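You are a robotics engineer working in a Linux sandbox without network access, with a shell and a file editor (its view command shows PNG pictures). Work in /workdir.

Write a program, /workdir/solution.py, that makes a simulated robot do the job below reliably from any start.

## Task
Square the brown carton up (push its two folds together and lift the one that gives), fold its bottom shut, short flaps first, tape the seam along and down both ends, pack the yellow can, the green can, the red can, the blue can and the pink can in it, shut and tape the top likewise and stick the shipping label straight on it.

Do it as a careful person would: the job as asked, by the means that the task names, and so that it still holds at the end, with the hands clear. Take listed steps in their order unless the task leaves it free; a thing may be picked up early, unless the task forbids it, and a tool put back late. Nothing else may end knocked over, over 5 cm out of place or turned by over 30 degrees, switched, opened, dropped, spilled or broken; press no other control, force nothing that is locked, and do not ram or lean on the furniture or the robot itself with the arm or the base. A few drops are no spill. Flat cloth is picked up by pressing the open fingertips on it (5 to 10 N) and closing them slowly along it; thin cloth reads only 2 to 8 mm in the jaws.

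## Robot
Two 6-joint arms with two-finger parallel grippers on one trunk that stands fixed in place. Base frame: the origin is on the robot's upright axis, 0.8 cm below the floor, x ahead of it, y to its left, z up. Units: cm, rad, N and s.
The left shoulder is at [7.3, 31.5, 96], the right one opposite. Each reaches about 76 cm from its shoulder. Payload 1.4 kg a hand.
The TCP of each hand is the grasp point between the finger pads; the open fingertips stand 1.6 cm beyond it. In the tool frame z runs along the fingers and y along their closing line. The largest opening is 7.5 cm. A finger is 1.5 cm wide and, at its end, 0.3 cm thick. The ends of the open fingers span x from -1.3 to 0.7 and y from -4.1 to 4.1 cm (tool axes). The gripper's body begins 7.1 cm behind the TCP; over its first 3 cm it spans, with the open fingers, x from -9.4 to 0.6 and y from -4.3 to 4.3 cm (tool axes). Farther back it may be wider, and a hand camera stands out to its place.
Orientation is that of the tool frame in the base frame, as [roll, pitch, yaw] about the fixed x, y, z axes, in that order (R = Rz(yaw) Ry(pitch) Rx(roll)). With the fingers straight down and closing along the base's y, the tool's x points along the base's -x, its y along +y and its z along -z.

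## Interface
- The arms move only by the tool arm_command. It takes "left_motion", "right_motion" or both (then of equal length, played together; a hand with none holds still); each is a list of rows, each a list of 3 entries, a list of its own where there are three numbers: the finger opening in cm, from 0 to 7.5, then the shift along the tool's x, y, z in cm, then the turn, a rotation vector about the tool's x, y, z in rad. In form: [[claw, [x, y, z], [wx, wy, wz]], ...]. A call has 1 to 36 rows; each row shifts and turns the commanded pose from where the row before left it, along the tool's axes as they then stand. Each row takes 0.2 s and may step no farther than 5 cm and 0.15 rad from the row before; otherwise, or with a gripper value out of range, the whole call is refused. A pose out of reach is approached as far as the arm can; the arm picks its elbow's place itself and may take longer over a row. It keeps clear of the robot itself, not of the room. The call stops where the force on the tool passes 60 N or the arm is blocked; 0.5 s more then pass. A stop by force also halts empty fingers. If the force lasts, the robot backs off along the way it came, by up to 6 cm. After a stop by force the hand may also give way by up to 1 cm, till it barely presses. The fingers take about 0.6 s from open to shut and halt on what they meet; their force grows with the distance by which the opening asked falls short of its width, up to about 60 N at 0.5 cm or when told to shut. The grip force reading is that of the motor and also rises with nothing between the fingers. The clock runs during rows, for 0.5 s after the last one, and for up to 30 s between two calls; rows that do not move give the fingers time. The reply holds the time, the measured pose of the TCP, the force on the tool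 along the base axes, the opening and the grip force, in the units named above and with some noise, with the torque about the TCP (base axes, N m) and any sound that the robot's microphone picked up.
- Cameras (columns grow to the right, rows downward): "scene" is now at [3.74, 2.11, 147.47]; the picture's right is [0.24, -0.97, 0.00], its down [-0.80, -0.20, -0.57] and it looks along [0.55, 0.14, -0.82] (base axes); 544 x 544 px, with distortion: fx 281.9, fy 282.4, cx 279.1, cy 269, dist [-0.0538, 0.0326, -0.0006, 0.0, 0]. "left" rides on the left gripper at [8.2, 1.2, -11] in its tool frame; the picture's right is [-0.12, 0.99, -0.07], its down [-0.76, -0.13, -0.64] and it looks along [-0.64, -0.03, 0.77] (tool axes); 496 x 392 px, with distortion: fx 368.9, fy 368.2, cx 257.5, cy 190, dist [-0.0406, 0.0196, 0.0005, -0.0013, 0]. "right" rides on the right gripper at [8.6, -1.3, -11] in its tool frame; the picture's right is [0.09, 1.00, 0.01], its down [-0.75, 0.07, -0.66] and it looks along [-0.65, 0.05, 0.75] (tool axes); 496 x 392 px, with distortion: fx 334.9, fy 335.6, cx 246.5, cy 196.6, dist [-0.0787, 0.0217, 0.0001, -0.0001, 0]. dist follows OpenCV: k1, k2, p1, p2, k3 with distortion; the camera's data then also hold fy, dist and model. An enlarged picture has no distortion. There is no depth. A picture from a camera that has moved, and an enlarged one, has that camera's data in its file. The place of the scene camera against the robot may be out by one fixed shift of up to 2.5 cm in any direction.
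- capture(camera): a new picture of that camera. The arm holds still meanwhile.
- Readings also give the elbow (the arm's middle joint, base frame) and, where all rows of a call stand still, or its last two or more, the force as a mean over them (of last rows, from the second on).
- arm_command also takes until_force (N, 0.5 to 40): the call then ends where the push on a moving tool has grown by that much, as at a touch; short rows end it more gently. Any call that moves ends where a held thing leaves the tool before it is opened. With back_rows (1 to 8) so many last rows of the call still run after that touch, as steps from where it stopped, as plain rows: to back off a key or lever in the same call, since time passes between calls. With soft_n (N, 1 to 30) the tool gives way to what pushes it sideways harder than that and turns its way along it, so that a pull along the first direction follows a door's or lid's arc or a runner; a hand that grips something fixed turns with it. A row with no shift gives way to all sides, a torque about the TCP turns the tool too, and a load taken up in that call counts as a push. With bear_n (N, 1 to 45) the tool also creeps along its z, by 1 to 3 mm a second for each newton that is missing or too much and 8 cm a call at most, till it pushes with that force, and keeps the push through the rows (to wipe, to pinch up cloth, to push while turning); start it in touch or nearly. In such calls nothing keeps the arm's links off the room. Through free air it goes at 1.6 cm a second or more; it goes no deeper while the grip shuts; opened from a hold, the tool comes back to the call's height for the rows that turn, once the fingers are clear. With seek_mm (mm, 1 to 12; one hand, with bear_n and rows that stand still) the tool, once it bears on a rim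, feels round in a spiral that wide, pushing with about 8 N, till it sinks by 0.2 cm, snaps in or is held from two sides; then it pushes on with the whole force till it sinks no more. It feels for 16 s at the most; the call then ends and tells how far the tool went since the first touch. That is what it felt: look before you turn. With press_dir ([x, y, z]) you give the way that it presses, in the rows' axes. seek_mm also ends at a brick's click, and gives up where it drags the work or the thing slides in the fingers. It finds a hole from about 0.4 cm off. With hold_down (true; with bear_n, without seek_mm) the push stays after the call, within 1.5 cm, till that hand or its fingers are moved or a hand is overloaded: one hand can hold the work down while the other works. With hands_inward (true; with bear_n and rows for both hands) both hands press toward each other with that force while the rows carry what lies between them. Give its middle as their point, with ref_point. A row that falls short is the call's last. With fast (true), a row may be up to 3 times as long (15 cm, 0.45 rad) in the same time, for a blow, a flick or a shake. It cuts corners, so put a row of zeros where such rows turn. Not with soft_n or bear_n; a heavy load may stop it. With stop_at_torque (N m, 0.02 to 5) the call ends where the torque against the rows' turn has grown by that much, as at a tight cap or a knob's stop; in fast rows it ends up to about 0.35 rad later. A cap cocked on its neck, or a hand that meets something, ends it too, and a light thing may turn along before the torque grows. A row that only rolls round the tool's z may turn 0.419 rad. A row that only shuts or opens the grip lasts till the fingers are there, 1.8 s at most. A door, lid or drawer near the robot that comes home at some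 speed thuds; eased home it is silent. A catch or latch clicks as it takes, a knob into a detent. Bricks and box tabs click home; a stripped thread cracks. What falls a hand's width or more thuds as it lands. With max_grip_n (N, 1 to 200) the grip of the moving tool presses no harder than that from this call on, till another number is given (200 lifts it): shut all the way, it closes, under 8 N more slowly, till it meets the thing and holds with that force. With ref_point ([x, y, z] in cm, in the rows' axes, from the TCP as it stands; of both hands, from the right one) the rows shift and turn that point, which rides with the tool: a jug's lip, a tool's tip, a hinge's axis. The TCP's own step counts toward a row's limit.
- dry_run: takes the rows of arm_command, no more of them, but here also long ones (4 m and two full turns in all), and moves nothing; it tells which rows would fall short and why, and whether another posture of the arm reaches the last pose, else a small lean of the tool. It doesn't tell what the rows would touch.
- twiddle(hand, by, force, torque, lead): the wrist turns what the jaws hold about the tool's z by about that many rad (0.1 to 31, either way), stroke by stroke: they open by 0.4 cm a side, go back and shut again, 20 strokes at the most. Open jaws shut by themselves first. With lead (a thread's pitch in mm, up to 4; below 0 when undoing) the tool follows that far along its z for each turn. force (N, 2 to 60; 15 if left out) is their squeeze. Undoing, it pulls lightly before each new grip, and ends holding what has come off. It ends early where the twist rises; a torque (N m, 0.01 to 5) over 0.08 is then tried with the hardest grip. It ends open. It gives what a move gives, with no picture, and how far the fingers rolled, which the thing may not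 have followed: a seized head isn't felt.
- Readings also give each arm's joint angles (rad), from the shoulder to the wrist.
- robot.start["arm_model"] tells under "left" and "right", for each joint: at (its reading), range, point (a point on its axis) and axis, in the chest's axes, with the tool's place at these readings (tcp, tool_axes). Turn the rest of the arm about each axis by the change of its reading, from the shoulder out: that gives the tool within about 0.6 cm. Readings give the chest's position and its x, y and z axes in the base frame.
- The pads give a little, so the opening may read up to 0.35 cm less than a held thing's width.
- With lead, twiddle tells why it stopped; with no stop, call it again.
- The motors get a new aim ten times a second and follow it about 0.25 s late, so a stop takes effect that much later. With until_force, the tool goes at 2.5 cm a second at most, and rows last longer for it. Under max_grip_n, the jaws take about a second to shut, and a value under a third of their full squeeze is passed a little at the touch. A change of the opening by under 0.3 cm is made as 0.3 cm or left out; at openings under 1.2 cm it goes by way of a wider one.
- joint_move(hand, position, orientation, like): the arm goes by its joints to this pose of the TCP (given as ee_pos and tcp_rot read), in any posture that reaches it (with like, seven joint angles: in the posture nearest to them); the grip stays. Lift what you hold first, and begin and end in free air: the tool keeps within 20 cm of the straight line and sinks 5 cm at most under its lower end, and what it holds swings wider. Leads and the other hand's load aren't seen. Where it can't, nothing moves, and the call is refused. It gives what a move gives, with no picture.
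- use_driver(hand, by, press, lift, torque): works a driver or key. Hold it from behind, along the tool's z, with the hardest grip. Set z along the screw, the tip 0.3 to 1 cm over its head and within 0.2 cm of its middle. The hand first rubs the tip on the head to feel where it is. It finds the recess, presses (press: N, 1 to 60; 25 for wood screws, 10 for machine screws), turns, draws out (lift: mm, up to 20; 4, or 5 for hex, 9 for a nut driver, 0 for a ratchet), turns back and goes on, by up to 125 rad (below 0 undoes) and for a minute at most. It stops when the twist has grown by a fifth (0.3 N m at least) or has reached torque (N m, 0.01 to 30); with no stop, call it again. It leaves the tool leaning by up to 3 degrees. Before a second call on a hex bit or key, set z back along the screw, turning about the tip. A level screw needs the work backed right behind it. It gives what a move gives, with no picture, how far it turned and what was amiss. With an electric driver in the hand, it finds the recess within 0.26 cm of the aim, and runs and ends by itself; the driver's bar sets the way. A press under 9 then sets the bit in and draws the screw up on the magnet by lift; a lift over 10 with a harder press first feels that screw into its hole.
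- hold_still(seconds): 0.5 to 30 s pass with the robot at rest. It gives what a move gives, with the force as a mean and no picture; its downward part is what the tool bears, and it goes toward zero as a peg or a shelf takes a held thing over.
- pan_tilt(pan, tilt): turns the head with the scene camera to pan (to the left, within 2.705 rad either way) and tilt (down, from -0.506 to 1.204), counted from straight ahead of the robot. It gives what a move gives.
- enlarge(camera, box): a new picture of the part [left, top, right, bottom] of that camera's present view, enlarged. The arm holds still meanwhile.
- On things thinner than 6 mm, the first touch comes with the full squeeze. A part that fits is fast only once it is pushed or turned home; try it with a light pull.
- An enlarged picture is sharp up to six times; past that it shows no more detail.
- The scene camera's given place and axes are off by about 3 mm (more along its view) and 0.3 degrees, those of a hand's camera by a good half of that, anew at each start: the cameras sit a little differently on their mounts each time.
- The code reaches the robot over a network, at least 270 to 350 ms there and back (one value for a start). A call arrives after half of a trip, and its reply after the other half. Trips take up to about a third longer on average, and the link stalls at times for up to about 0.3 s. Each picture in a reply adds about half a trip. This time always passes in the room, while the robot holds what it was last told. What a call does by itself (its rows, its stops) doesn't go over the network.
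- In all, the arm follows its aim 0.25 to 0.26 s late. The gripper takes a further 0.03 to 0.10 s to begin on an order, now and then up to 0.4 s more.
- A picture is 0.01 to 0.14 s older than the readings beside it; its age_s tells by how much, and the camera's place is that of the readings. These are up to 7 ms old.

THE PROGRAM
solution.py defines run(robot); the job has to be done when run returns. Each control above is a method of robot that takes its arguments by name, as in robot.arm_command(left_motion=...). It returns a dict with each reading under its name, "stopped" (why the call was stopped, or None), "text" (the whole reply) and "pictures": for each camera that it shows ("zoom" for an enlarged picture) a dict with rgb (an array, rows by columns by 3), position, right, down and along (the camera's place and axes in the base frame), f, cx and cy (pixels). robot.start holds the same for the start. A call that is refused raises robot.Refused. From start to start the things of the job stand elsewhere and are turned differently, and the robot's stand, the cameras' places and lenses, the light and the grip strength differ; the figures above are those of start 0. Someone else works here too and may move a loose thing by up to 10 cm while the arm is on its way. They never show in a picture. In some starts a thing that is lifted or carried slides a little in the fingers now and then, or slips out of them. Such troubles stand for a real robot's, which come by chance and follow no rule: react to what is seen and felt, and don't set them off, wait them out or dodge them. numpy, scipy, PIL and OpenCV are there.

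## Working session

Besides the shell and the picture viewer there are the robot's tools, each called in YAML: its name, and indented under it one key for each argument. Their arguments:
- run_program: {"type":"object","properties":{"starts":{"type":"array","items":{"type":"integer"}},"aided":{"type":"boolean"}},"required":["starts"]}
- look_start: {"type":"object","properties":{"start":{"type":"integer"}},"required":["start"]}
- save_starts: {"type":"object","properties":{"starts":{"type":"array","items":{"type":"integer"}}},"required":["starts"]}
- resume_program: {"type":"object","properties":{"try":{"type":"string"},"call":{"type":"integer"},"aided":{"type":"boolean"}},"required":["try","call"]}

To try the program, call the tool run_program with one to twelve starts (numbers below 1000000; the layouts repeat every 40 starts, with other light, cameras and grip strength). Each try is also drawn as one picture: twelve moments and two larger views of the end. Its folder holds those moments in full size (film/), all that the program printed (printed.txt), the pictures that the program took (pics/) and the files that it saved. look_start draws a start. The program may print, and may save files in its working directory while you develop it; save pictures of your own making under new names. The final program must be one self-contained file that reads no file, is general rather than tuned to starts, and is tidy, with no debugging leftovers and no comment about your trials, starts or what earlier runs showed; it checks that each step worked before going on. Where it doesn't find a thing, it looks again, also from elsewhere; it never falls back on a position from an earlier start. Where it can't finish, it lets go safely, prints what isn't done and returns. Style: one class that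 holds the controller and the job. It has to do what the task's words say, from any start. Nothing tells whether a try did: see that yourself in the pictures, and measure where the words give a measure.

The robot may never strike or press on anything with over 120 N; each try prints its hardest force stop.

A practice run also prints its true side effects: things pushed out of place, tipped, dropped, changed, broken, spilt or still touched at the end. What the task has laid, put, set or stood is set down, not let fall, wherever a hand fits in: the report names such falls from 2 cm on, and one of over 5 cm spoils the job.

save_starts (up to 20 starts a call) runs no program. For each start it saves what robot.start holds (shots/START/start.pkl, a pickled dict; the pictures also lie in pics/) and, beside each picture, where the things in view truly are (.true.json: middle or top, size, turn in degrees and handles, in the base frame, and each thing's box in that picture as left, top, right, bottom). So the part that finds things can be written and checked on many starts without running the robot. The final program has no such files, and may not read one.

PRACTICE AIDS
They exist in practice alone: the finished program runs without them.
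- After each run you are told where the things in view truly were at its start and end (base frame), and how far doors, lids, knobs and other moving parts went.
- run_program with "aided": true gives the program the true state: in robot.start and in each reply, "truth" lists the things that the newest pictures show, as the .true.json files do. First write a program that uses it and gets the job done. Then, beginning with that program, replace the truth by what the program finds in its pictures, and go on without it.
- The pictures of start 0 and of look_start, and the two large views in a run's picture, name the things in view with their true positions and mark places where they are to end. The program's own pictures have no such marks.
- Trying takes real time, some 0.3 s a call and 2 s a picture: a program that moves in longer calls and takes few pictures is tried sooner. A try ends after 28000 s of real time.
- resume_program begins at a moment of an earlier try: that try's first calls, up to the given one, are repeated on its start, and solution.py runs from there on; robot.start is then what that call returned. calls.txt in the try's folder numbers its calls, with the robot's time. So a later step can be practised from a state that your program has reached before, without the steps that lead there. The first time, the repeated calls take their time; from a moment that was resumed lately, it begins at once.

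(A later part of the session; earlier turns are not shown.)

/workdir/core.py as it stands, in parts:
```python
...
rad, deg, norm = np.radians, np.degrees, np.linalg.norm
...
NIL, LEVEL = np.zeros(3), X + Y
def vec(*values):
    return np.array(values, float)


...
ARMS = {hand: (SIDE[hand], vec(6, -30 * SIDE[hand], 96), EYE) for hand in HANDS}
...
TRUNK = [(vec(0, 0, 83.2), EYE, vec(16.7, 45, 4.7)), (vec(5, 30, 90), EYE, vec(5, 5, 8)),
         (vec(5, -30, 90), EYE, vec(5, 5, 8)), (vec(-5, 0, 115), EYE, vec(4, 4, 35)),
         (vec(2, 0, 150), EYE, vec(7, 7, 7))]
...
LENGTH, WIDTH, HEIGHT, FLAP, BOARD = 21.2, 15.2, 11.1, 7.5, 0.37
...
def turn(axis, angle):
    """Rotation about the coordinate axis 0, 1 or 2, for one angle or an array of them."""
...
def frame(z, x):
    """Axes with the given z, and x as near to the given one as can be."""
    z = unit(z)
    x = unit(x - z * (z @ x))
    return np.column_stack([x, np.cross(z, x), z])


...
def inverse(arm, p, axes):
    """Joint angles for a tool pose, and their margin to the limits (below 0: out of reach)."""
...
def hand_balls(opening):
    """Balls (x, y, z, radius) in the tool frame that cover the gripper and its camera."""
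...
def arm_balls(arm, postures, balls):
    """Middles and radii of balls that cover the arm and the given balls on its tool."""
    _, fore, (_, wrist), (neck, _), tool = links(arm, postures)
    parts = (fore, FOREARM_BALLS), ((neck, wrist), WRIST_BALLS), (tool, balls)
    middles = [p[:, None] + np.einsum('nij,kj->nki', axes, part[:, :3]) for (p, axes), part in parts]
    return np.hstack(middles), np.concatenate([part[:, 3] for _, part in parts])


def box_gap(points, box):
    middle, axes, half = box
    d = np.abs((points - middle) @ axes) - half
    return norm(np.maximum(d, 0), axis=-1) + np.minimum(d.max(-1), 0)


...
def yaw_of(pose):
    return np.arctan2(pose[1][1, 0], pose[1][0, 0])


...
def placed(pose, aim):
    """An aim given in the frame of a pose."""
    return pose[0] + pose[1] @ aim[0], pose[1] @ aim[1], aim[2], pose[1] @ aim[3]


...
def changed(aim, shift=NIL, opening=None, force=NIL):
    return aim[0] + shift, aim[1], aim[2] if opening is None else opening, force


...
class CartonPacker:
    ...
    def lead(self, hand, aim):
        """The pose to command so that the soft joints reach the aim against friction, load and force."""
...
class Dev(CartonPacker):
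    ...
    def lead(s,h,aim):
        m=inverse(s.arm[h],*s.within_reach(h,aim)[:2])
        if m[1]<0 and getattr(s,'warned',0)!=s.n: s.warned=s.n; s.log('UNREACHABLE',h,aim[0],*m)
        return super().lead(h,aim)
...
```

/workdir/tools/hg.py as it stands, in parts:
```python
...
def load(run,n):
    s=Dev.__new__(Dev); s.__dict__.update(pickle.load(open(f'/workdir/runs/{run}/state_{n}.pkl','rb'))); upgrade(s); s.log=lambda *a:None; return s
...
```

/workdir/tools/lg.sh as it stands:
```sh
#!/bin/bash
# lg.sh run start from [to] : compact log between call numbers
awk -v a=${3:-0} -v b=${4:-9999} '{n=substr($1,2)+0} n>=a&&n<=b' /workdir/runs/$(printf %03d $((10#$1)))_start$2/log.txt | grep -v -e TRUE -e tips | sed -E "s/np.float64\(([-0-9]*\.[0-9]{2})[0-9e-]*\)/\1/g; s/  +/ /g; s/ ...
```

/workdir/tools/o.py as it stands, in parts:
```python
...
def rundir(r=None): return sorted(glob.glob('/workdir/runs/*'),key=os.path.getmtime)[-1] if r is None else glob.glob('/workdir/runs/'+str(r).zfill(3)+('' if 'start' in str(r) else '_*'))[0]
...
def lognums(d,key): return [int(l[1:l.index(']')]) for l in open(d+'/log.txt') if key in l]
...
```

run_program:
  starts: [301,311,296,316,317,318,319]
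  aided: true

```text
start 301: the program ran to its end; ended at 1311 s after 602 calls; force stops 0; side effects: none; picture: runs/114_start301/film.png
truly, at the start (base frame, cm): brown carton middle [44.3, 0.0, 74.3], turned -87.0 degrees; yellow can middle [47.8, 37.5, 78.3], turned 66.0 degrees; brown carton inside top [39.4, -0.3, 82.0], turned -87.0 degrees; green can middle [38.0, 26.4, 78.3], turned 153.0 degrees; red can middle [42.8, 17.5, 78.3], turned 177.0 degrees; blue can middle [63.1, 26.8, 78.3], turned 140.0 degrees; pink can middle [30.6, 20.7, 78.3], turned 64.0 degrees; brown carton back bottom flap middle [35.8, -15.5, 75.2], turned to 0.0 degrees (shut 90.0, open 0.0); brown carton front bottom flap middle [35.0, -0.5, 74.3], turned to 0.0 degrees (shut 90.0, open 0.0); brown carton left bottom flap middle [35.2, 2.5, 74.9], turned to 0.0 degrees (shut 90.0, open 0.0); brown carton back wall middle [45.2, -15.0, 75.2], turned to 178.0 degrees (shut 90.0, open 0.0); brown carton left wall middle [44.2, 3.0, 74.9], turned to 2.0 degrees (shut 90.0, open 0.0); brown carton back top flap middle [54.5, -14.5, 75.2], turned to 0.0 degrees (shut 90.0, open 0.0); brown carton front top flap middle [53.7, 0.5, 74.3], turned to 0.0 degrees (shut 90.0, open 0.0); brown carton left top flap middle [53.2, 3.5, 74.9], turned to 0.0 degrees (shut 90.0, open 0.0)
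truly, at the end (base frame, cm): brown carton middle [45.7, -4.6, 79.8], turned -167.0 degrees; yellow can middle [49.9, 0.9, 79.0], turned 140.0 degrees; green can middle [44.1, -0.9, 78.8], turned -1.0 degrees; red can middle [37.2, -2.3, 79.0], turned 83.0 degrees; pink can middle [38.3, 5.2, 79.0], turned -13.0 degrees; shipping label middle [44.1, -0.2, 85.6], turned -78.0 degrees; red tape gun middle [29.5, -49.0, 77.0], turned -107.0 degrees; label feeder middle [47.4, -52.9, 77.9], turned -94.0 degrees
truly, parts that move: brown carton back bottom flap turns from 90 (shut) to 0 (open) degrees: 0 at the start, -14.7 to 90.5 on the way, 90 at the end; brown carton front bottom flap turns from 90 (shut) to 0 (open) degrees: 0 at the start, -12.7 to 90.5 on the way, 90 at the end; brown carton left bottom flap turns from 90 (shut) to 0 (open) degrees: 0 at the start, -0.4 to 161.5 on the way, 89.7 at the end; brown carton back wall turns from 90 (shut) to 0 (open) degrees: 178 at the start, 45 to 178 on the way, 92.6 at the end; brown carton left wall turns from 90 (shut) to 0 (open) degrees: 2 at the start, 2 to 135 on the way, 87.4 at the end; brown carton back top flap turns from 90 (shut) to 0 (open) degrees: 0 at the start, -13.7 to 90.3 on the way, 90.2 at the end; brown carton front top flap turns from 90 (shut) to 0 (open) degrees: 0 at the start, -12.9 to 90.6 on the way, 90.2 at the end; brown carton left top flap turns from 90 (shut) to 0 (open) degrees: 0 at the start, -0.2 to 101.8 on the way, 89.9 at the end
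Trying again: the carton does not follow the hands.
Trying again: the carton does not follow the hands.
The carton is packed, taped and labelled.

start 311: the program ran to its end; ended at 1155 s after 521 calls; force stops 0; side effects: none; picture: runs/114_start311/film.png
truly, at the start (base frame, cm): brown carton middle [49.5, 6.9, 73.2], turned -107.0 degrees; yellow can middle [33.7, 54.2, 77.6], turned 41.0 degrees; brown carton inside top [44.8, 8.4, 80.9], turned -107.0 degrees; green can middle [44.7, 25.8, 77.6], turned -41.0 degrees; red can middle [50.9, 36.0, 77.6], turned -129.0 degrees; blue can middle [61.6, 32.4, 77.6], turned 142.0 degrees; pink can middle [33.0, 37.6, 77.6], turned -6.0 degrees; shipping label middle [55.7, -29.6, 80.5], turned -70.0 degrees; brown carton back bottom flap middle [36.1, -4.5, 74.1], turned to 0.0 degrees (shut 90.0, open 0.0); brown carton back wall middle [45.0, -7.4, 74.1], turned to 178.0 degrees (shut 90.0, open 0.0); brown carton front bottom flap middle [40.6, 9.8, 73.2], turned to 0.0 degrees (shut 90.0, open 0.0); brown carton left bottom flap middle [41.8, 12.5, 73.8], turned to 0.0 degrees (shut 90.0, open 0.0); brown carton left wall middle [50.4, 9.8, 73.8], turned to 2.0 degrees (shut 90.0, open 0.0); brown carton back top flap middle [54.0, -10.2, 74.1], turned to 0.0 degrees (shut 90.0, open 0.0); brown carton front top flap middle [58.5, 4.1, 73.2], turned to 0.0 degrees (shut 90.0, open 0.0); brown carton left top flap middle [59.0, 7.1, 73.8], turned to 0.0 degrees (shut 90.0, open 0.0)
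truly, at the end (base frame, cm): brown carton middle [41.5, -7.4, 78.8], turned 166.0 degrees; yellow can middle [47.9, -4.7, 78.3], turned 50.0 degrees; green can middle [41.6, -3.4, 78.0], turned -149.0 degrees; red can middle [35.2, -1.8, 78.3], turned -40.0 degrees; blue can middle [47.3, 3.2, 78.3], turned 127.0 degrees; pink can middle [39.7, 4.7, 78.3], turned -131.0 degrees; shipping label middle [42.0, -2.8, 84.6], turned -102.0 degrees; red tape gun middle [36.7, -36.7, 75.9], turned -54.0 degrees; label feeder middle [58.1, -28.7, 76.8], turned -70.0 degrees
truly, parts that move: brown carton back bottom flap turns from 90 (shut) to 0 (open) degrees: 0 at the start, -13.9 to 90.6 on the way, 90 at the end; brown carton back wall turns from 90 (shut) to 0 (open) degrees: 178 at the start, 45 to 178 on the way, 92.6 at the end; brown carton front bottom flap turns from 90 (shut) to 0 (open) degrees: 0 at the start, -11.5 to 90.6 on the way, 90 at the end; brown carton left bottom flap turns from 90 (shut) to 0 (open) degrees: 0 at the start, -0.4 to 161.8 on the way, 89.7 at the end; brown carton left wall turns from 90 (shut) to 0 (open) degrees: 2 at the start, 2 to 135 on the way, 87.4 at the end; brown carton back top flap turns from 90 (shut) to 0 (open) degrees: 0 at the start, -12.5 to 90.3 on the way, 90.2 at the end; brown carton front top flap turns from 90 (shut) to 0 (open) degrees: 0 at the start, -12.9 to 90.3 on the way, 90.2 at the end; brown carton left top flap turns from 90 (shut) to 0 (open) degrees: 0 at the start, -0.5 to 96.5 on the way, 89.9 at the end
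The carton is packed, taped and labelled.

start 296: the program ran to its end; ended at 1327 s after 635 calls; force stops 0; side effects: none; picture: runs/114_start296/film.png
truly, at the start (base frame, cm): yellow can middle [31.2, 44.3, 79.1], turned 76.0 degrees; brown carton inside top [45.0, 18.4, 82.7], turned -84.0 degrees; green can middle [47.8, 35.2, 79.1], turned 11.0 degrees; red can middle [67.5, 46.1, 79.1], turned 113.0 degrees; blue can middle [65.7, 28.0, 79.1], turned -128.0 degrees; pink can middle [44.9, 42.0, 79.1], turned 171.0 degrees; brown carton back bottom flap middle [42.2, 3.0, 75.9], turned to 0.0 degrees (shut 90.0, open 0.0); brown carton front bottom flap middle [40.6, 17.9, 75.0], turned to 0.0 degrees (shut 90.0, open 0.0); brown carton back wall middle [51.5, 4.0, 75.9], turned to 178.0 degrees (shut 90.0, open 0.0); brown carton left bottom flap middle [40.6, 20.9, 75.7], turned to 0.0 degrees (shut 90.0, open 0.0); brown carton left wall middle [49.6, 21.9, 75.7], turned to 2.0 degrees (shut 90.0, open 0.0); brown carton back top flap middle [60.9, 5.0, 75.9], turned to 0.0 degrees (shut 90.0, open 0.0); red tape gun middle [49.7, -25.0, 77.7], turned -112.0 degrees; brown carton front top flap middle [59.2, 19.9, 75.0], turned to 0.0 degrees (shut 90.0, open 0.0); brown carton left top flap middle [58.5, 22.9, 75.7], turned to 0.0 degrees (shut 90.0, open 0.0)
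truly, at the end (base frame, cm): brown carton middle [42.8, -7.1, 80.6], turned 165.0 degrees; yellow can middle [49.4, -4.2, 79.8], turned 86.0 degrees; green can middle [43.1, -2.6, 79.4], turned 80.0 degrees; red can middle [36.5, -1.1, 79.8], turned 168.0 degrees; blue can middle [48.8, 3.8, 79.8], turned 31.0 degrees; pink can middle [41.3, 5.7, 79.8], turned 157.0 degrees; shipping label middle [43.8, -2.6, 86.3], turned -104.0 degrees; red tape gun middle [49.1, -26.6, 77.7], turned -111.0 degrees
truly, parts that move: brown carton back bottom flap turns from 90 (shut) to 0 (open) degrees: 0 at the start, -14.4 to 90.4 on the way, 90 at the end; brown carton front bottom flap turns from 90 (shut) to 0 (open) degrees: 0 at the start, -13.5 to 90.4 on the way, 90 at the end; brown carton back wall turns from 90 (shut) to 0 (open) degrees: 178 at the start, 45 to 178 on the way, 92.6 at the end; brown carton left bottom flap turns from 90 (shut) to 0 (open) degrees: 0 at the start, -1.1 to 161.7 on the way, 89.7 at the end; brown carton left wall turns from 90 (shut) to 0 (open) degrees: 2 at the start, 2 to 135 on the way, 87.4 at the end; brown carton back top flap turns from 90 (shut) to 0 (open) degrees: 0 at the start, -13.5 to 90.3 on the way, 90.2 at the end; brown carton front top flap turns from 90 (shut) to 0 (open) degrees: 0 at the start, -13.1 to 90.6 on the way, 90.2 at the end; brown carton left top flap turns from 90 (shut) to 0 (open) degrees: 0 at the start, -0.2 to 101.3 on the way, 89.9 at the end
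Trying again: the tape gun slipped out of the hand.
Trying again: the yellow can slipped out of the hand.
Trying again: the tape gun slipped out of the hand.
The carton is packed, taped and labelled.

start 316: the program ran to its end; ended at 399 s after 225 calls; force stops 0; side effects: none; picture: runs/114_start316/film.png
truly, at the start (base frame, cm): yellow can middle [60.1, 0.9, 77.3], turned -137.0 degrees; brown carton inside top [35.3, 3.6, 81.0], turned -102.0 degrees; green can middle [62.1, 16.2, 77.3], turned 105.0 degrees; red can middle [27.7, 32.4, 77.3], turned -5.0 degrees; blue can middle [44.2, 21.0, 77.3], turned 87.0 degrees; pink can middle [54.8, 25.1, 77.3], turned -163.0 degrees; shipping label middle [51.8, -31.5, 80.7], turned -103.0 degrees; red tape gun middle [37.3, -43.7, 76.1], turned -79.0 degrees; label feeder middle [54.4, -32.0, 76.9], turned -103.0 degrees; brown carton right wall middle [36.4, -15.1, 73.6], turned to 2.0 degrees (shut 90.0, open 0.0); brown carton right bottom flap middle [27.6, -13.2, 73.6], turned to -0.0 degrees (shut 90.0, open 0.0); brown carton right top flap middle [45.2, -16.9, 73.6], turned to -0.0 degrees (shut 90.0, open 0.0); brown carton back wall middle [37.0, -12.1, 74.3], turned to 178.0 degrees (shut 90.0, open 0.0); brown carton back bottom flap middle [27.8, -10.2, 74.3], turned to 0.0 degrees (shut 90.0, open 0.0); brown carton back top flap middle [46.2, -14.1, 74.3], turned to 0.0 degrees (shut 90.0, open 0.0)
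truly, at the end (base frame, cm): brown carton middle [38.5, 5.0, 73.3], turned -103.0 degrees; yellow can middle [64.0, 27.2, 77.3], turned -136.0 degrees; green can middle [62.1, 16.2, 77.3], turned 105.0 degrees; red can middle [29.8, 38.3, 77.3], turned -14.0 degrees; blue can middle [37.9, 46.3, 77.3], turned -105.0 degrees; pink can middle [47.9, 42.5, 77.3], turned 137.0 degrees; shipping label middle [51.8, -31.5, 80.7], turned -103.0 degrees; red tape gun middle [37.3, -43.7, 76.1], turned -79.0 degrees; label feeder middle [54.4, -32.0, 76.9], turned -103.0 degrees
truly, parts that move: brown carton right wall turns from 90 (shut) to 0 (open) degrees: 2 at the start, 2 to 108.4 on the way, 54.3 at the end; brown carton right bottom flap turns from 90 (shut) to 0 (open) degrees: -0 at the start, -0 to -0 on the way, -0 at the end; brown carton right top flap turns from 90 (shut) to 0 (open) degrees: -0 at the start, -0 to -0 on the way, -0 at the end; brown carton back wall turns from 90 (shut) to 0 (open) degrees: 178 at the start, 71.6 to 178 on the way, 125.7 at the end; brown carton back bottom flap turns from 90 (shut) to 0 (open) degrees: 0 at the start, 0 to 0 on the way, 0 at the end; brown carton back top flap turns from 90 (shut) to 0 (open) degrees: 0 at the start, 0 to 0 on the way, 0 at the end; brown carton left top flap turns from 90 (shut) to 0 (open) degrees: 0 at the start, 0 to 0 on the way, 0 at the end; brown carton left wall turns from 90 (shut) to 0 (open) degrees: 2 at the start, 2 to 108.4 on the way, 54.3 at the end
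Trying again: the blue can slipped out of the hand.
Trying again: a move failed: out of reach.
Trying again: a move failed: out of reach.
Stopped: a move failed: out of reach. Not done: squaring the carton up, folding its bottom shut, taping the bottom, turning the carton over, packing the cans, folding the top shut, taping the top, putting the tape gun back, sticking the label on.

start 317: the program ran to its end; ended at 1213 s after 552 calls; force stops 0; side effects: none; picture: runs/114_start317/film.png
truly, at the start (base frame, cm): brown carton middle [48.6, 14.2, 74.5], turned -75.0 degrees; yellow can middle [42.2, 32.5, 78.6], turned 170.0 degrees; brown carton inside top [43.8, 13.0, 82.2], turned -75.0 degrees; green can middle [47.3, 44.3, 78.6], turned -36.0 degrees; red can middle [55.8, 44.3, 78.6], turned -98.0 degrees; blue can middle [57.2, 35.6, 78.6], turned 27.0 degrees; pink can middle [67.5, 47.8, 78.6], turned -74.0 degrees; brown carton back bottom flap middle [43.3, -2.6, 75.4], turned to 0.0 degrees (shut 90.0, open 0.0); brown carton front bottom flap middle [39.5, 11.9, 74.5], turned to 0.0 degrees (shut 90.0, open 0.0); brown carton left bottom flap middle [39.1, 14.9, 75.1], turned to 0.0 degrees (shut 90.0, open 0.0); brown carton right bottom flap middle [44.4, -5.4, 74.7], turned to -0.0 degrees (shut 90.0, open 0.0); brown carton back wall middle [52.3, -0.3, 75.4], turned to 178.0 degrees (shut 90.0, open 0.0); brown carton left wall middle [47.8, 17.2, 75.1], turned to 2.0 degrees (shut 90.0, open 0.0); brown carton back top flap middle [61.4, 2.1, 75.4], turned to 0.0 degrees (shut 90.0, open 0.0); brown carton left top flap middle [56.5, 19.4, 75.1], turned to 0.0 degrees (shut 90.0, open 0.0); brown carton front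 top flap middle [57.7, 16.6, 74.5], turned to 0.0 degrees (shut 90.0, open 0.0)
truly, at the end (base frame, cm): brown carton middle [41.8, -7.4, 80.0], turned 164.0 degrees; yellow can middle [48.2, -4.2, 79.3], turned -148.0 degrees; green can middle [42.1, -2.9, 78.9], turned 110.0 degrees; red can middle [35.5, -1.4, 79.3], turned -122.0 degrees; blue can middle [47.9, 3.1, 79.3], turned -27.0 degrees; pink can middle [40.2, 5.0, 79.3], turned -161.0 degrees; shipping label middle [42.3, -2.6, 85.8], turned -105.0 degrees; red tape gun middle [47.0, -33.9, 77.2], turned -64.0 degrees
truly, parts that move: brown carton back bottom flap turns from 90 (shut) to 0 (open) degrees: 0 at the start, -12.9 to 90.4 on the way, 90 at the end; brown carton front bottom flap turns from 90 (shut) to 0 (open) degrees: 0 at the start, -12.3 to 90.5 on the way, 90 at the end; brown carton left bottom flap turns from 90 (shut) to 0 (open) degrees: 0 at the start, -0.4 to 161.7 on the way, 89.7 at the end; brown carton right bottom flap turns from 90 (shut) to 0 (open) degrees: -0 at the start, -7 to 159.8 on the way, 89.7 at the end; brown carton back wall turns from 90 (shut) to 0 (open) degrees: 178 at the start, 45 to 178 on the way, 92.6 at the end; brown carton left wall turns from 90 (shut) to 0 (open) degrees: 2 at the start, 2 to 135 on the way, 87.4 at the end; brown carton back top flap turns from 90 (shut) to 0 (open) degrees: 0 at the start, -13.8 to 90.3 on the way, 90.2 at the end; brown carton left top flap turns from 90 (shut) to 0 (open) degrees: 0 at the start, -1 to 101.5 on the way, 89.9 at the end
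The carton is packed, taped and labelled.

start 318: the program ran to its end; ended at 1229 s after 560 calls; force stops 0; side effects: none; picture: runs/114_start318/film.png
truly, at the start (base frame, cm): brown carton middle [42.6, 4.3, 74.9], turned -87.0 degrees; yellow can middle [58.5, 36.0, 78.8], turned -33.0 degrees; brown carton inside top [37.7, 4.1, 82.5], turned -87.0 degrees; green can middle [43.1, 31.4, 78.8], turned 50.0 degrees; red can middle [30.8, 17.3, 78.8], turned -137.0 degrees; blue can middle [47.8, 19.1, 78.8], turned -32.0 degrees; pink can middle [60.8, 24.2, 78.8], turned -108.0 degrees; brown carton back bottom flap middle [34.0, -11.1, 75.8], turned to 0.0 degrees (shut 90.0, open 0.0); brown carton front bottom flap middle [33.3, 3.9, 74.9], turned to 0.0 degrees (shut 90.0, open 0.0); brown carton left bottom flap middle [33.5, 6.9, 75.5], turned to 0.0 degrees (shut 90.0, open 0.0); brown carton back wall middle [43.3, -10.7, 75.8], turned to 178.0 degrees (shut 90.0, open 0.0); brown carton left wall middle [42.5, 7.3, 75.5], turned to 2.0 degrees (shut 90.0, open 0.0); brown carton back top flap middle [52.7, -10.2, 75.8], turned to 0.0 degrees (shut 90.0, open 0.0); brown carton front top flap middle [52.0, 4.7, 74.9], turned to 0.0 degrees (shut 90.0, open 0.0); brown carton left top flap middle [51.5, 7.7, 75.5], turned to 0.0 degrees (shut 90.0, open 0.0)
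truly, at the end (base frame, cm): brown carton middle [39.9, -7.6, 80.4], turned 169.0 degrees; yellow can middle [46.8, -3.6, 79.5], turned -60.0 degrees; green can middle [40.0, -2.5, 79.2], turned 89.0 degrees; red can middle [33.6, -1.2, 79.5], turned -46.0 degrees; blue can middle [45.0, 3.3, 79.5], turned -92.0 degrees; pink can middle [37.3, 4.9, 79.5], turned -159.0 degrees; shipping label middle [40.3, -2.8, 86.2], turned -101.0 degrees; red tape gun middle [38.9, -40.1, 77.6], turned -44.0 degrees; label feeder middle [59.3, -40.5, 78.4], turned -87.0 degrees
truly, parts that move: brown carton back bottom flap turns from 90 (shut) to 0 (open) degrees: 0 at the start, -13.1 to 90.5 on the way, 90 at the end; brown carton front bottom flap turns from 90 (shut) to 0 (open) degrees: 0 at the start, -12.3 to 90.5 on the way, 90 at the end; brown carton left bottom flap turns from 90 (shut) to 0 (open) degrees: 0 at the start, -0.2 to 162 on the way, 89.7 at the end; brown carton back wall turns from 90 (shut) to 0 (open) degrees: 178 at the start, 45 to 178 on the way, 92.6 at the end; brown carton left wall turns from 90 (shut) to 0 (open) degrees: 2 at the start, 2 to 135 on the way, 87.4 at the end; brown carton back top flap turns from 90 (shut) to 0 (open) degrees: 0 at the start, -12.6 to 90.3 on the way, 90.2 at the end; brown carton front top flap turns from 90 (shut) to 0 (open) degrees: 0 at the start, -13.3 to 90.3 on the way, 90.2 at the end; brown carton left top flap turns from 90 (shut) to 0 (open) degrees: 0 at the start, -1.3 to 103.6 on the way, 89.9 at the end
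The carton is packed, taped and labelled.

start 319: the program ran to its end; ended at 1164 s after 547 calls; force stops 0; side effects: none; picture: runs/114_start319/film.png
truly, at the start (base frame, cm): brown carton middle [44.7, 2.7, 75.1], turned -66.0 degrees; yellow can middle [32.7, 22.7, 79.1], turned 169.0 degrees; brown carton inside top [40.1, 0.6, 82.8], turned -66.0 degrees; green can middle [42.1, 19.6, 79.1], turned 51.0 degrees; red can middle [29.1, 38.9, 79.1], turned 107.0 degrees; blue can middle [49.7, 36.4, 79.1], turned -140.0 degrees; pink can middle [60.4, 22.8, 79.1], turned -105.0 degrees; brown carton left bottom flap middle [35.2, 1.7, 75.7], turned to 0.0 degrees (shut 90.0, open 0.0); brown carton front bottom flap middle [36.1, -1.2, 75.1], turned to 0.0 degrees (shut 90.0, open 0.0); brown carton back bottom flap middle [42.3, -14.8, 76.0], turned to 0.0 degrees (shut 90.0, open 0.0); brown carton left wall middle [43.4, 5.4, 75.7], turned to 2.0 degrees (shut 90.0, open 0.0); brown carton back wall middle [50.9, -10.9, 76.0], turned to 178.0 degrees (shut 90.0, open 0.0); brown carton left top flap middle [51.6, 9.2, 75.7], turned to 0.0 degrees (shut 90.0, open 0.0); brown carton front top flap middle [53.2, 6.6, 75.1], turned to 0.0 degrees (shut 90.0, open 0.0); brown carton back top flap middle [59.4, -7.1, 76.0], turned to 0.0 degrees (shut 90.0, open 0.0)
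truly, at the end (base frame, cm): brown carton middle [45.8, -3.9, 80.6], turned -165.0 degrees; yellow can middle [49.7, 2.5, 79.8], turned 136.0 degrees; green can middle [43.7, 0.3, 79.5], turned -70.0 degrees; red can middle [37.1, -1.7, 79.8], turned -146.0 degrees; blue can middle [45.6, 8.2, 79.8], turned -114.0 degrees; pink can middle [38.0, 5.9, 79.8], turned -150.0 degrees; shipping label middle [43.9, 0.8, 86.4], turned -76.0 degrees; red tape gun middle [41.3, -44.4, 77.8], turned -79.0 degrees; label feeder middle [60.6, -45.7, 78.7], turned -79.0 degrees
truly, parts that move: brown carton left bottom flap turns from 90 (shut) to 0 (open) degrees: 0 at the start, -0.5 to 162.3 on the way, 89.7 at the end; brown carton front bottom flap turns from 90 (shut) to 0 (open) degrees: 0 at the start, -12.1 to 90.4 on the way, 90 at the end; brown carton back bottom flap turns from 90 (shut) to 0 (open) degrees: 0 at the start, -13.5 to 90.4 on the way, 90 at the end; brown carton left wall turns from 90 (shut) to 0 (open) degrees: 2 at the start, 2 to 135 on the way, 87.4 at the end; brown carton back wall turns from 90 (shut) to 0 (open) degrees: 178 at the start, 45 to 178 on the way, 92.6 at the end; brown carton left top flap turns from 90 (shut) to 0 (open) degrees: 0 at the start, -1.2 to 102.5 on the way, 89.9 at the end; brown carton front top flap turns from 90 (shut) to 0 (open) degrees: 0 at the start, -13.2 to 90.6 on the way, 90.2 at the end; brown carton back top flap turns from 90 (shut) to 0 (open) degrees: 0 at the start, -12.7 to 90.3 on the way, 90.2 at the end
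The carton is packed, taped and labelled.
```

```bash
cd /workdir; W=190 tools/lg.sh 114 316 140 200 | grep -v -e spill -e short; echo; n=$(grep "CHECKPOINT lay_label" runs/114_start301/log.txt | head -1 | tr -d '[' | cut -d']' -f1); W=150 tools/lg.sh 114 301 $n 580 | grep -v spill | head -50
```

```text
[140] see carton [39.8 2.1 73.4 -102 2 0 0 0 0] 0.97 T 
[140] SEARCH blue can
[142] see blue can [52.9 13.3 77.5 0 0 2.77 8.25] 0.62 off [-0.4 -0.6 0 0]
[142] CP lay_carton_open t 222.8
[142] place [40 10 73.39] -105.0 {'feeder': 1.7, 'yellow': -0.4, 'blue': -3.8}
[144] see blue can [53.2 13.3 77.5 0 0 2.77 8.25] 0.66 off [-0.1 -0.6 0 0]
[147] gripped | l [52.9 13.2 78.2] lag [-0.4 -0 -0.5] F [-0 0 2] w 5.54
[154] see yellow can [60 0 77.5 0 0 2.77 8.25] 0.69 off [-0.1 -0.9 0 0]
[157] gripped | l [60.1 -0 77.6] lag [-0.1 0 -0.6] F [-2 1 3] w 5.58
[165] see carton [39.8 2.1 73.4 -102 2 0 0 0 0] 0.92 T lw2
[171] see carton [40 10.6 73.4 -104 2 0 0 0 0] 0.92 T lw2
[171] room 1.84 0.84
[171] CP room t 291.4
[174] see carton [40 10.6 73.4 -104 2 0 0 0 0] 0.97 T lw2
[175] expect a hand does not get down to its fold [-0.1 0.2 0.3] [-0.6 -0 0.4]
[175] level 73.26 {'left': -0.03, 'right': 0.03}
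[178] seated | l [42.5 20.6 73.5] lag [0.1 -0.2 0.3] F [-2 -8 -3] w 0.0 | r [34 -13.9 73.9] lag [0 0.1 -0.1] F [2 8 1] w 0.0
[180] lifted 3.2 | l [42.6 20.7 73.4] lag [0.1 -0.1 0.1] F [-2 -8 -2] w 0.0 | r [35.5 -8.5 85.3] lag [0.3 0.6 0.9] F [1 6 -4] w 0.0
[181] 104 | l [42.6 20.8 73.4] lag [0.1 -0 0.1] F [-1 -3 -2] w 0.0 | r [38.6 4.8 88.1] lag [0.2 0.7 0.3] F [0 1 -3] w 0.0
[186] see carton [38.1 4.3 73.3 -104 56 0 0 0 0] 0.99 T lw54
[186] CP stand_carton_up t 325.6
[189] see carton [38.1 4.3 73.3 -104 56 0 0 0 0] 0.96 T lw54
[191] TROUBLE a move failed: out of reach
[199] SEARCH carton

[555] see tape gun [28.7 -49 77.2 -107] 0.97 off [-0.8 0 0.2 -0.3]
[555] CP put_gun_back t 1173.2
[555] CP lay_label t 1173.2
[558] see label on its feeder [44.2 -52.5 81.8 -3] 0.93 off [-0.6 0.2 0.2 0.6]
[558] plan [42 3 85.79] 22.0 1 30
[561] see carton [40.9 0.1 85.8 -12 93 90 90 90 90] 0.97 T bt90 ft90 lt90 lw87 rt90
[563] short [-2.1 -0.8 -0] [1.6 -0.2 -0]
[564] short [0.4 0.2 -0] [-0.1 -0.2 -0]
[566] see carton [43 3.1 85.8 13 93 90 90 90 90] 0.97 T bt90 ft90 lt90 lw87 rt90
[569] see label on its feeder [44.2 -52.5 81.8 -3] 0.93 off [-0.6 0.2 0.2 0.6]
[574] see label [36.3 -58 81.8 -43] 0.91 off [-6.3 -5.7 -10.9 -39.4]
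[576] see carton [43 3.1 85.8 13 93 90 90 90 90] 0.83 T bt90 ft90 lt90 lw87 rt90
```

```bash
cd /workdir && cat > /tmp/t3.py <<'E'
import sys; sys.path.insert(0,"/workdir/tools"); from hg import *; from o import *
rows=[]
for d in sorted(glob.glob('/workdir/runs/10[0167]_*')+glob.glob('/workdir/runs/114_*')):
    ns=lognums(d,'CHECKPOINT stand_carton_up'); n0=lognums(d,'CHECKPOINT room')
    if ns:
        s=load(d.split('/')[-1],ns[0]); a=load(d.split('/')[-1],n0[-1])
        rows.append((round(deg(yaw_of(s.carton))),d[-3:],a.carton[0][:2].round(1),round(deg(yaw_of(a.carton))),'>',s.carton[0].round(1),len(ns)))
for r in sorted(rows,key=lambda r:r[:2]): print(*r)
E
python3 /tmp/t3.py
```

```text
-107 245 [39.7 11.4] -108 > [37.1  4.2 73.1] 1
-106 259 [40.3  5. ] -106 > [40.   4.1 74.4] 1
-105 243 [40.1  9.2] -104 > [38.6  4.4 74.2] 1
-105 247 [42.4 11.6] -105 > [40.1  4.4 73.1] 1
-105 253 [40.9  5.1] -105 > [40.4  4.3 73.9] 1
-104 196 [42.4 10.5] -105 > [40.8  4.3 73.2] 1
-104 316 [40.  10.6] -104 > [38.1  4.3 73.3] 3
-103 311 [42.1  8.4] -103 > [41.1  4.4 73.4] 1
-98 248 [40.5  9.4] -99 > [39.9  4.3 74.8] 1
-98 255 [40.9  1.4] -98 > [40.5  0.6 74.8] 1
-97 184 [42.5  3. ] -97 > [41.9  2.1 74.5] 1
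-97 191 [42.   8.2] -97 > [40.7  4.4 73.1] 1
-97 252 [38.7  8.2] -97 > [37.9  4.3 74.1] 1
-97 272 [46.4  3.6] -98 > [46.3  3.2 74. ] 1
-97 281 [41.9 10.2] -97 > [40.9  4.  74.4] 1
-96 240 [40.5 10.1] -96 > [39.9  4.2 75. ] 1
-95 231 [39.9  8.4] -96 > [39.1  4.3 73.4] 1
-94 241 [40.   8.4] -94 > [39.5  4.3 74.4] 1
-90 181 [40.5  4. ] -90 > [40.   3.2 74.1] 1
-90 189 [40.5  5.4] -90 > [40.3  3.8 73.8] 1
-90 190 [45.2 12. ] -90 > [44.4  4.2 73.5] 1
-90 198 [41.9  6.1] -91 > [41.5  4.3 74.7] 1
-90 199 [40.   3.8] -90 > [39.6  3.4 74.8] 1
-90 244 [39.8 22.4] -90 > [39.4  4.3 73.3] 1
-90 246 [40.2 11.7] -91 > [40.   4.  74.5] 1
-90 267 [41.5  7.5] -90 > [41.1  4.1 73.9] 1
-90 318 [40.2  7.8] -90 > [39.9  4.4 74.7] 1
-90 319 [39.9  3.9] -90 > [39.8  3.5 75. ] 1
-89 186 [40.5  7.7] -90 > [39.8  4.3 73.8] 1
-89 249 [40.1 13.2] -90 > [39.9  4.1 73.5] 1
-89 250 [40.4 12.3] -89 > [40.1  4.3 74.8] 1
-89 254 [39.8 12.1] -89 > [39.6  4.5 74.9] 1
-89 257 [44.2  9.2] -90 > [44.1  4.3 73.4] 1
-89 268 [43.5  4.1] -89 > [43.3  3.6 73.2] 1
-89 301 [41.2  3. ] -89 > [40.9  2.9 74.3] 1
-88 251 [40.2  1.6] -89 > [39.7  0.9 73.1] 1
-88 260 [39.8 18.1] -89 > [40.1  4.1 73.5] 1
-88 274 [40.2  4.3] -89 > [39.8  3.8 74.3] 1
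-85 182 [43.6 14. ] -86 > [43.8  4.1 73. ] 1
-84 183 [42.2  5.6] -84 > [41.8  4.4 74.5] 1
-84 185 [44.9 17.7] -84 > [45.7  4.4 73.5] 1
-83 216 [44.3 11.5] -84 > [45.   4.3 74.9] 1
-83 225 [44.7  9.5] -83 > [45.   4.3 73.5] 1
-83 258 [40.4  4. ] -84 > [40.5  3.3 73.6] 1
-83 317 [41.8 11.8] -84 > [42.1  4.2 74.5] 1
-82 195 [41.9  2.9] -83 > [41.6  2.5 74.3] 1
-81 193 [41.8 16.7] -81 > [43.2  4.3 73.8] 1
-81 197 [41.9 12. ] -83 > [42.9  4.4 74.3] 1
-81 296 [44.1 12.1] -81 > [45.2  4.4 74.9] 1
```

```bash
cd /workdir && grep TEXT runs/114_start316/log.txt | cut -c1-200; grep -n -B8 "TROUBLE" runs/114_start301/log.txt | grep -v TRUE | sed -E 's/ +/ /g; s/\[ /[/g' | cut -c1-130; grep -c "" runs/113_start311/calls.txt; sed -n '160,170p' runs/113_start311/calls.txt | tr '\n' ';'; echo; grep -n joint_move runs/113_start301/calls.txt | tr '\n' ';'; cat > /tmp/t2.py <<'E'
import sys; sys.path.insert(0,"/workdir/tools"); from hg import *; from o import *
for run in ('114_start316','106_start245','106_start243','106_start252','114_start311','114_start319'):
    s=load(run,lognums(rundir(run),'CHECKPOINT stand_carton_up')[0]); self=s
    foot, slant, across = HEIGHT / 2 + FLAP, WIDTH * np.cos(rad(self.shear)), WIDTH * np.sin(rad(self.shear))
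    def pinch(tipped, pitch, lift, opening=0):
            fingers = turn(0, -rad(pitch)) @ Z
            hinge = turn(0, -rad(tipped)) @ vec(slant, -HEIGHT - FLAP, across)
            return vec(0, foot, lift) + hinge - 5.5 * fingers, frame(fingers, X), opening, NIL
    print(run, deg(s.joint_offset['right']).round(1))
    for a in (changed(pinch(0, 120, 0.5, 4), -5.5 * Y),changed(pinch(0, 120, -0.8, 4), -4.5 * Y), pinch(0, 120, -2.3, 4),pinch(0,115,.3)):
        aim=placed(s.carton,a); p,ax=s.lead('right',aim); q,m=inverse(ARMS['right'],p,ax)
        P,r=arm_balls(ARMS['right'],q[None],hand_balls(4))
        print(' ',p.round(1),q,round(m,2),[(k,int(g.argmin()),round(g.min(),1)) for k,b in enumerate(TRUNK[:3]) for g in [box_gap(P[0],b)-r]])
E
python3 /tmp/t2.py | sed 's/np.float64//g'
```

```text
[190] TEXT right hand out of reach, approached as far as the arm can: row 1 (row 1: the arm would meet the robot's body; short by 1.3 cm and 0.0 rad)
[203] TEXT right hand out of reach, approached as far as the arm can: row 22 (row 22: the arm would meet the robot's body; short by 2.8 cm and 0.122 rad)
[216] TEXT right hand out of reach, approached as far as the arm can: row 19 (row 19: the arm would meet the robot's body; short by 2.9 cm and 0.105 rad)
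178-[393] expect the pink can does not go into the carton [-0.2 0. -0.5]
179-[395] set | l [34.9 13.6 80.5] lag [-0.4 0.2 -0.6] F [-0. -0. 4.] w 6.51
180-[396] CHECKPOINT shut_top t 803.6
181-[400] see carton [37.8 8.6 85.8 -18. 90. 0. 0. 0. 0. ] 0.95 T 
182-[402] short [-2.4 -1.1 -0. ] [3.8 -1.4 -0. ]
183-[403] short [1.8 1. -0. ] [-1.3 0.6 -0. ]
184-[404] short [2.1 1. -0. ] [-1.3 0.7 -0. ]
185-[407] see carton [41.1 5.6 85.8 0. 90. 0. 0. 0. 0. ] 0.93 T 
186:[407] TROUBLE the carton does not follow the hands
--
190-[419] see carton [41.5 5.7 85.8 1. 90. -5. 3. 0. 2. ] 0.96 T 
191-[419] spill 0.02
192-[420] see carton [41.5 5.6 85.8 0. 91. -5. 3. 0. 2. ] 0.97 T 
193-[420] CHECKPOINT shut_top t 852.8
194-[423] see carton [41.5 5.6 85.8 0. 92. -5. 3. 0. 2. ] 0.97 T lw87
195-[425] short [-1.4 -0.1 -0. ] [-0.9 -0.2 -0. ]
196-[426] short [0.7 -0.1 -0. ] [0.3 -0.2 -0. ]
197-[428] see carton [41.1 5.8 85.8 1. 92. -5. 3. 0. 2. ] 0.96 T 
198:[428] TROUBLE the carton does not follow the hands
194
160 283.1 s joint_move;161 284.1 s arm_command;162 285.6 s arm_command;163 286.6 s arm_command;164 287.7 s joint_move;165 289.3 s arm_command;166 291.7 s arm_command;167 292.8 s joint_move;168 297.8 s arm_command;169 298.1 s capture;170 298.6 s enlarge;
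77:77 146.0 s joint_move;78:78 147.0 s joint_move;505:505 1081.5 s joint_move;508:508 1086.6 s joint_move;528:528 1125.5 s joint_move;531:531 1130.6 s joint_move;551:551 1169.1 s joint_move;554:554 1174.3 s joint_move;114_start316 [ 0.1  0.2  0.   2.6  0.7 -3.1]
  [19.9  1.  88.4] [1.54 0.67 1.65 1.12 2.57 0.45] 0.42 [(0, 14, (-1.5)), (1, 7, (5.6)), (2, 10, (17.4))]
  [21.4  0.2 86.8] [1.5  0.68 1.71 1.02 2.58 0.39] 0.52 [(0, 15, (-1.9)), (1, 7, (6.1)), (2, 10, (16.8))]
  [25.8 -0.6 86.3] [1.38 0.62 1.83 0.74 2.61 0.16] 0.5 [(0, 16, (-1.1)), (1, 7, (7.8)), (2, 10, (16.2))]
  [25.2  0.  88.8] [1.42 0.62 1.77 0.86 2.69 0.26] 0.42 [(0, 16, (0.3)), (1, 7, (6.8)), (2, 10, (16.6))]
106_start245 [-0.7  0.8  0.2 -1.7 -1.8 -2.1]
  [19.2  1.4 89.9] [1.56 0.74 1.51 1.33 2.58 0.54] 0.21 [(0, 13, (-0.5)), (1, 7, (4.7)), (2, 0, (17.4))]
  [20.6  0.6 88.2] [1.52 0.75 1.57 1.23 2.59 0.48] 0.31 [(0, 14, (-2.0)), (1, 7, (5.2)), (2, 0, (17.4))]
  [24.8 -0.5 87.6] [1.41 0.67 1.71 0.97 2.63 0.28] 0.48 [(0, 16, (-0.6)), (1, 7, (6.6)), (2, 10, (16.7))]
  [24.2  0.  89.6] [1.45 0.7  1.64 1.12 2.7  0.39] 0.4 [(0, 16, (0.6)), (1, 7, (5.8)), (2, 10, (17.2))]
106_start243 [ 0.5  1.2  0.2 -2.5  1.6 -4.6]
  [20.8 -0.9 89.8] [1.5  0.63 1.66 1.18 2.54 0.43] 0.35 [(0, 14, (-0.1)), (1, 7, (6.6)), (2, 10, (16.3))]
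  [22.2 -1.7 88.1] [1.46 0.64 1.73 1.08 2.55 0.37] 0.46 [(0, 14, (-0.9)), (1, 7, (7.2)), (2, 10, (15.6))]
  [26.5 -2.5 87.2] [1.34 0.58 1.84 0.8  2.57 0.15] 0.54 [(0, 16, (0.3)), (1, 7, (9.5)), (2, 10, (15.1))]
  [26.  -1.9 89.7] [1.38 0.57 1.78 0.92 2.66 0.24] 0.45 [(0, 16, (1.6)), (1, 7, (8.4)), (2, 10, (15.5))]
106_start252 [-0.   0.5  0.6 -1.9 -0.7 -1. ]
  [21.5 -2.3 90.3] [1.52 0.46 1.94 0.87 2.62 0.12] 0.49 [(0, 14, (0.1)), (1, 7, (9.9)), (2, 10, (12.8))]
  [22.8 -3.1 88.5] [1.48 0.48 1.99 0.76 2.62 0.07] 0.49 [(0, 15, (-0.7)), (1, 7, (10.3)), (2, 10, (12.4))]
  [27.1 -3.6 86.6] [ 1.35  0.47  2.08  0.45  2.59 -0.19] 0.51 [(0, 16, (-0.4)), (1, 7, (11.8)), (2, 10, (13.0))]
  [26.7 -2.8 90.2] [ 1.39  0.42  2.05  0.51  2.7  -0.15] 0.4 [(0, 16, (1.5)), (1, 7, (10.9)), (2, 10, (13.2))]
114_start311 [ 0.4  0.3  0.1  2.9  1.4 -0.1]
  [23.9  0.5 88.4] [1.44 0.62 1.73 0.92 2.58 0.18] 0.52 [(0, 15, (0.6)), (1, 7, (6.2)), (2, 10, (16.8))]
  [25.3 -0.4 86.7] [1.4  0.63 1.79 0.81 2.59 0.13] 0.52 [(0, 16, (-0.9)), (1, 7, (7.2)), (2, 10, (16.4))]
  [29.8 -1.2 86.2] [ 1.28  0.59  1.88  0.52  2.59 -0.1 ] 0.52 [(0, 10, (1.6)), (1, 7, (10.7)), (2, 10, (16.7))]
  [29.2 -0.5 88.8] [ 1.31  0.57  1.85  0.61  2.68 -0.05] 0.43 [(0, 16, (2.4)), (1, 7, (9.3)), (2, 10, (17.0))]
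114_start319 [ 0.7  0.5 -0.2  2.9  1.5  2.5]
  [23.8 -3.8 90.7] [ 1.46  0.24  2.22  0.43  2.58 -0.27] 0.52 [(0, 14, (1.4)), (1, 7, (14.1)), (2, 10, (10.4))]
  [25.  -4.1 88.5] [ 1.41  0.29  2.25  0.32  2.56 -0.33] 0.55 [(0, 15, (0.4)), (1, 7, (14.1)), (2, 10, (10.7))]
  [29.7 -4.1 87.2] [ 1.27  0.34  2.3   0.01  2.51 -0.58] 0.6 [(0, 17, (1.8)), (1, 7, (16.1)), (2, 10, (13.1))]
  [29.2 -3.8 90.4] [ 1.31  0.27  2.31 -0.01  2.61 -0.61] 0.49 [(0, 16, (2.8)), (1, 7, (15.8)), (2, 10, (12.6))]
```

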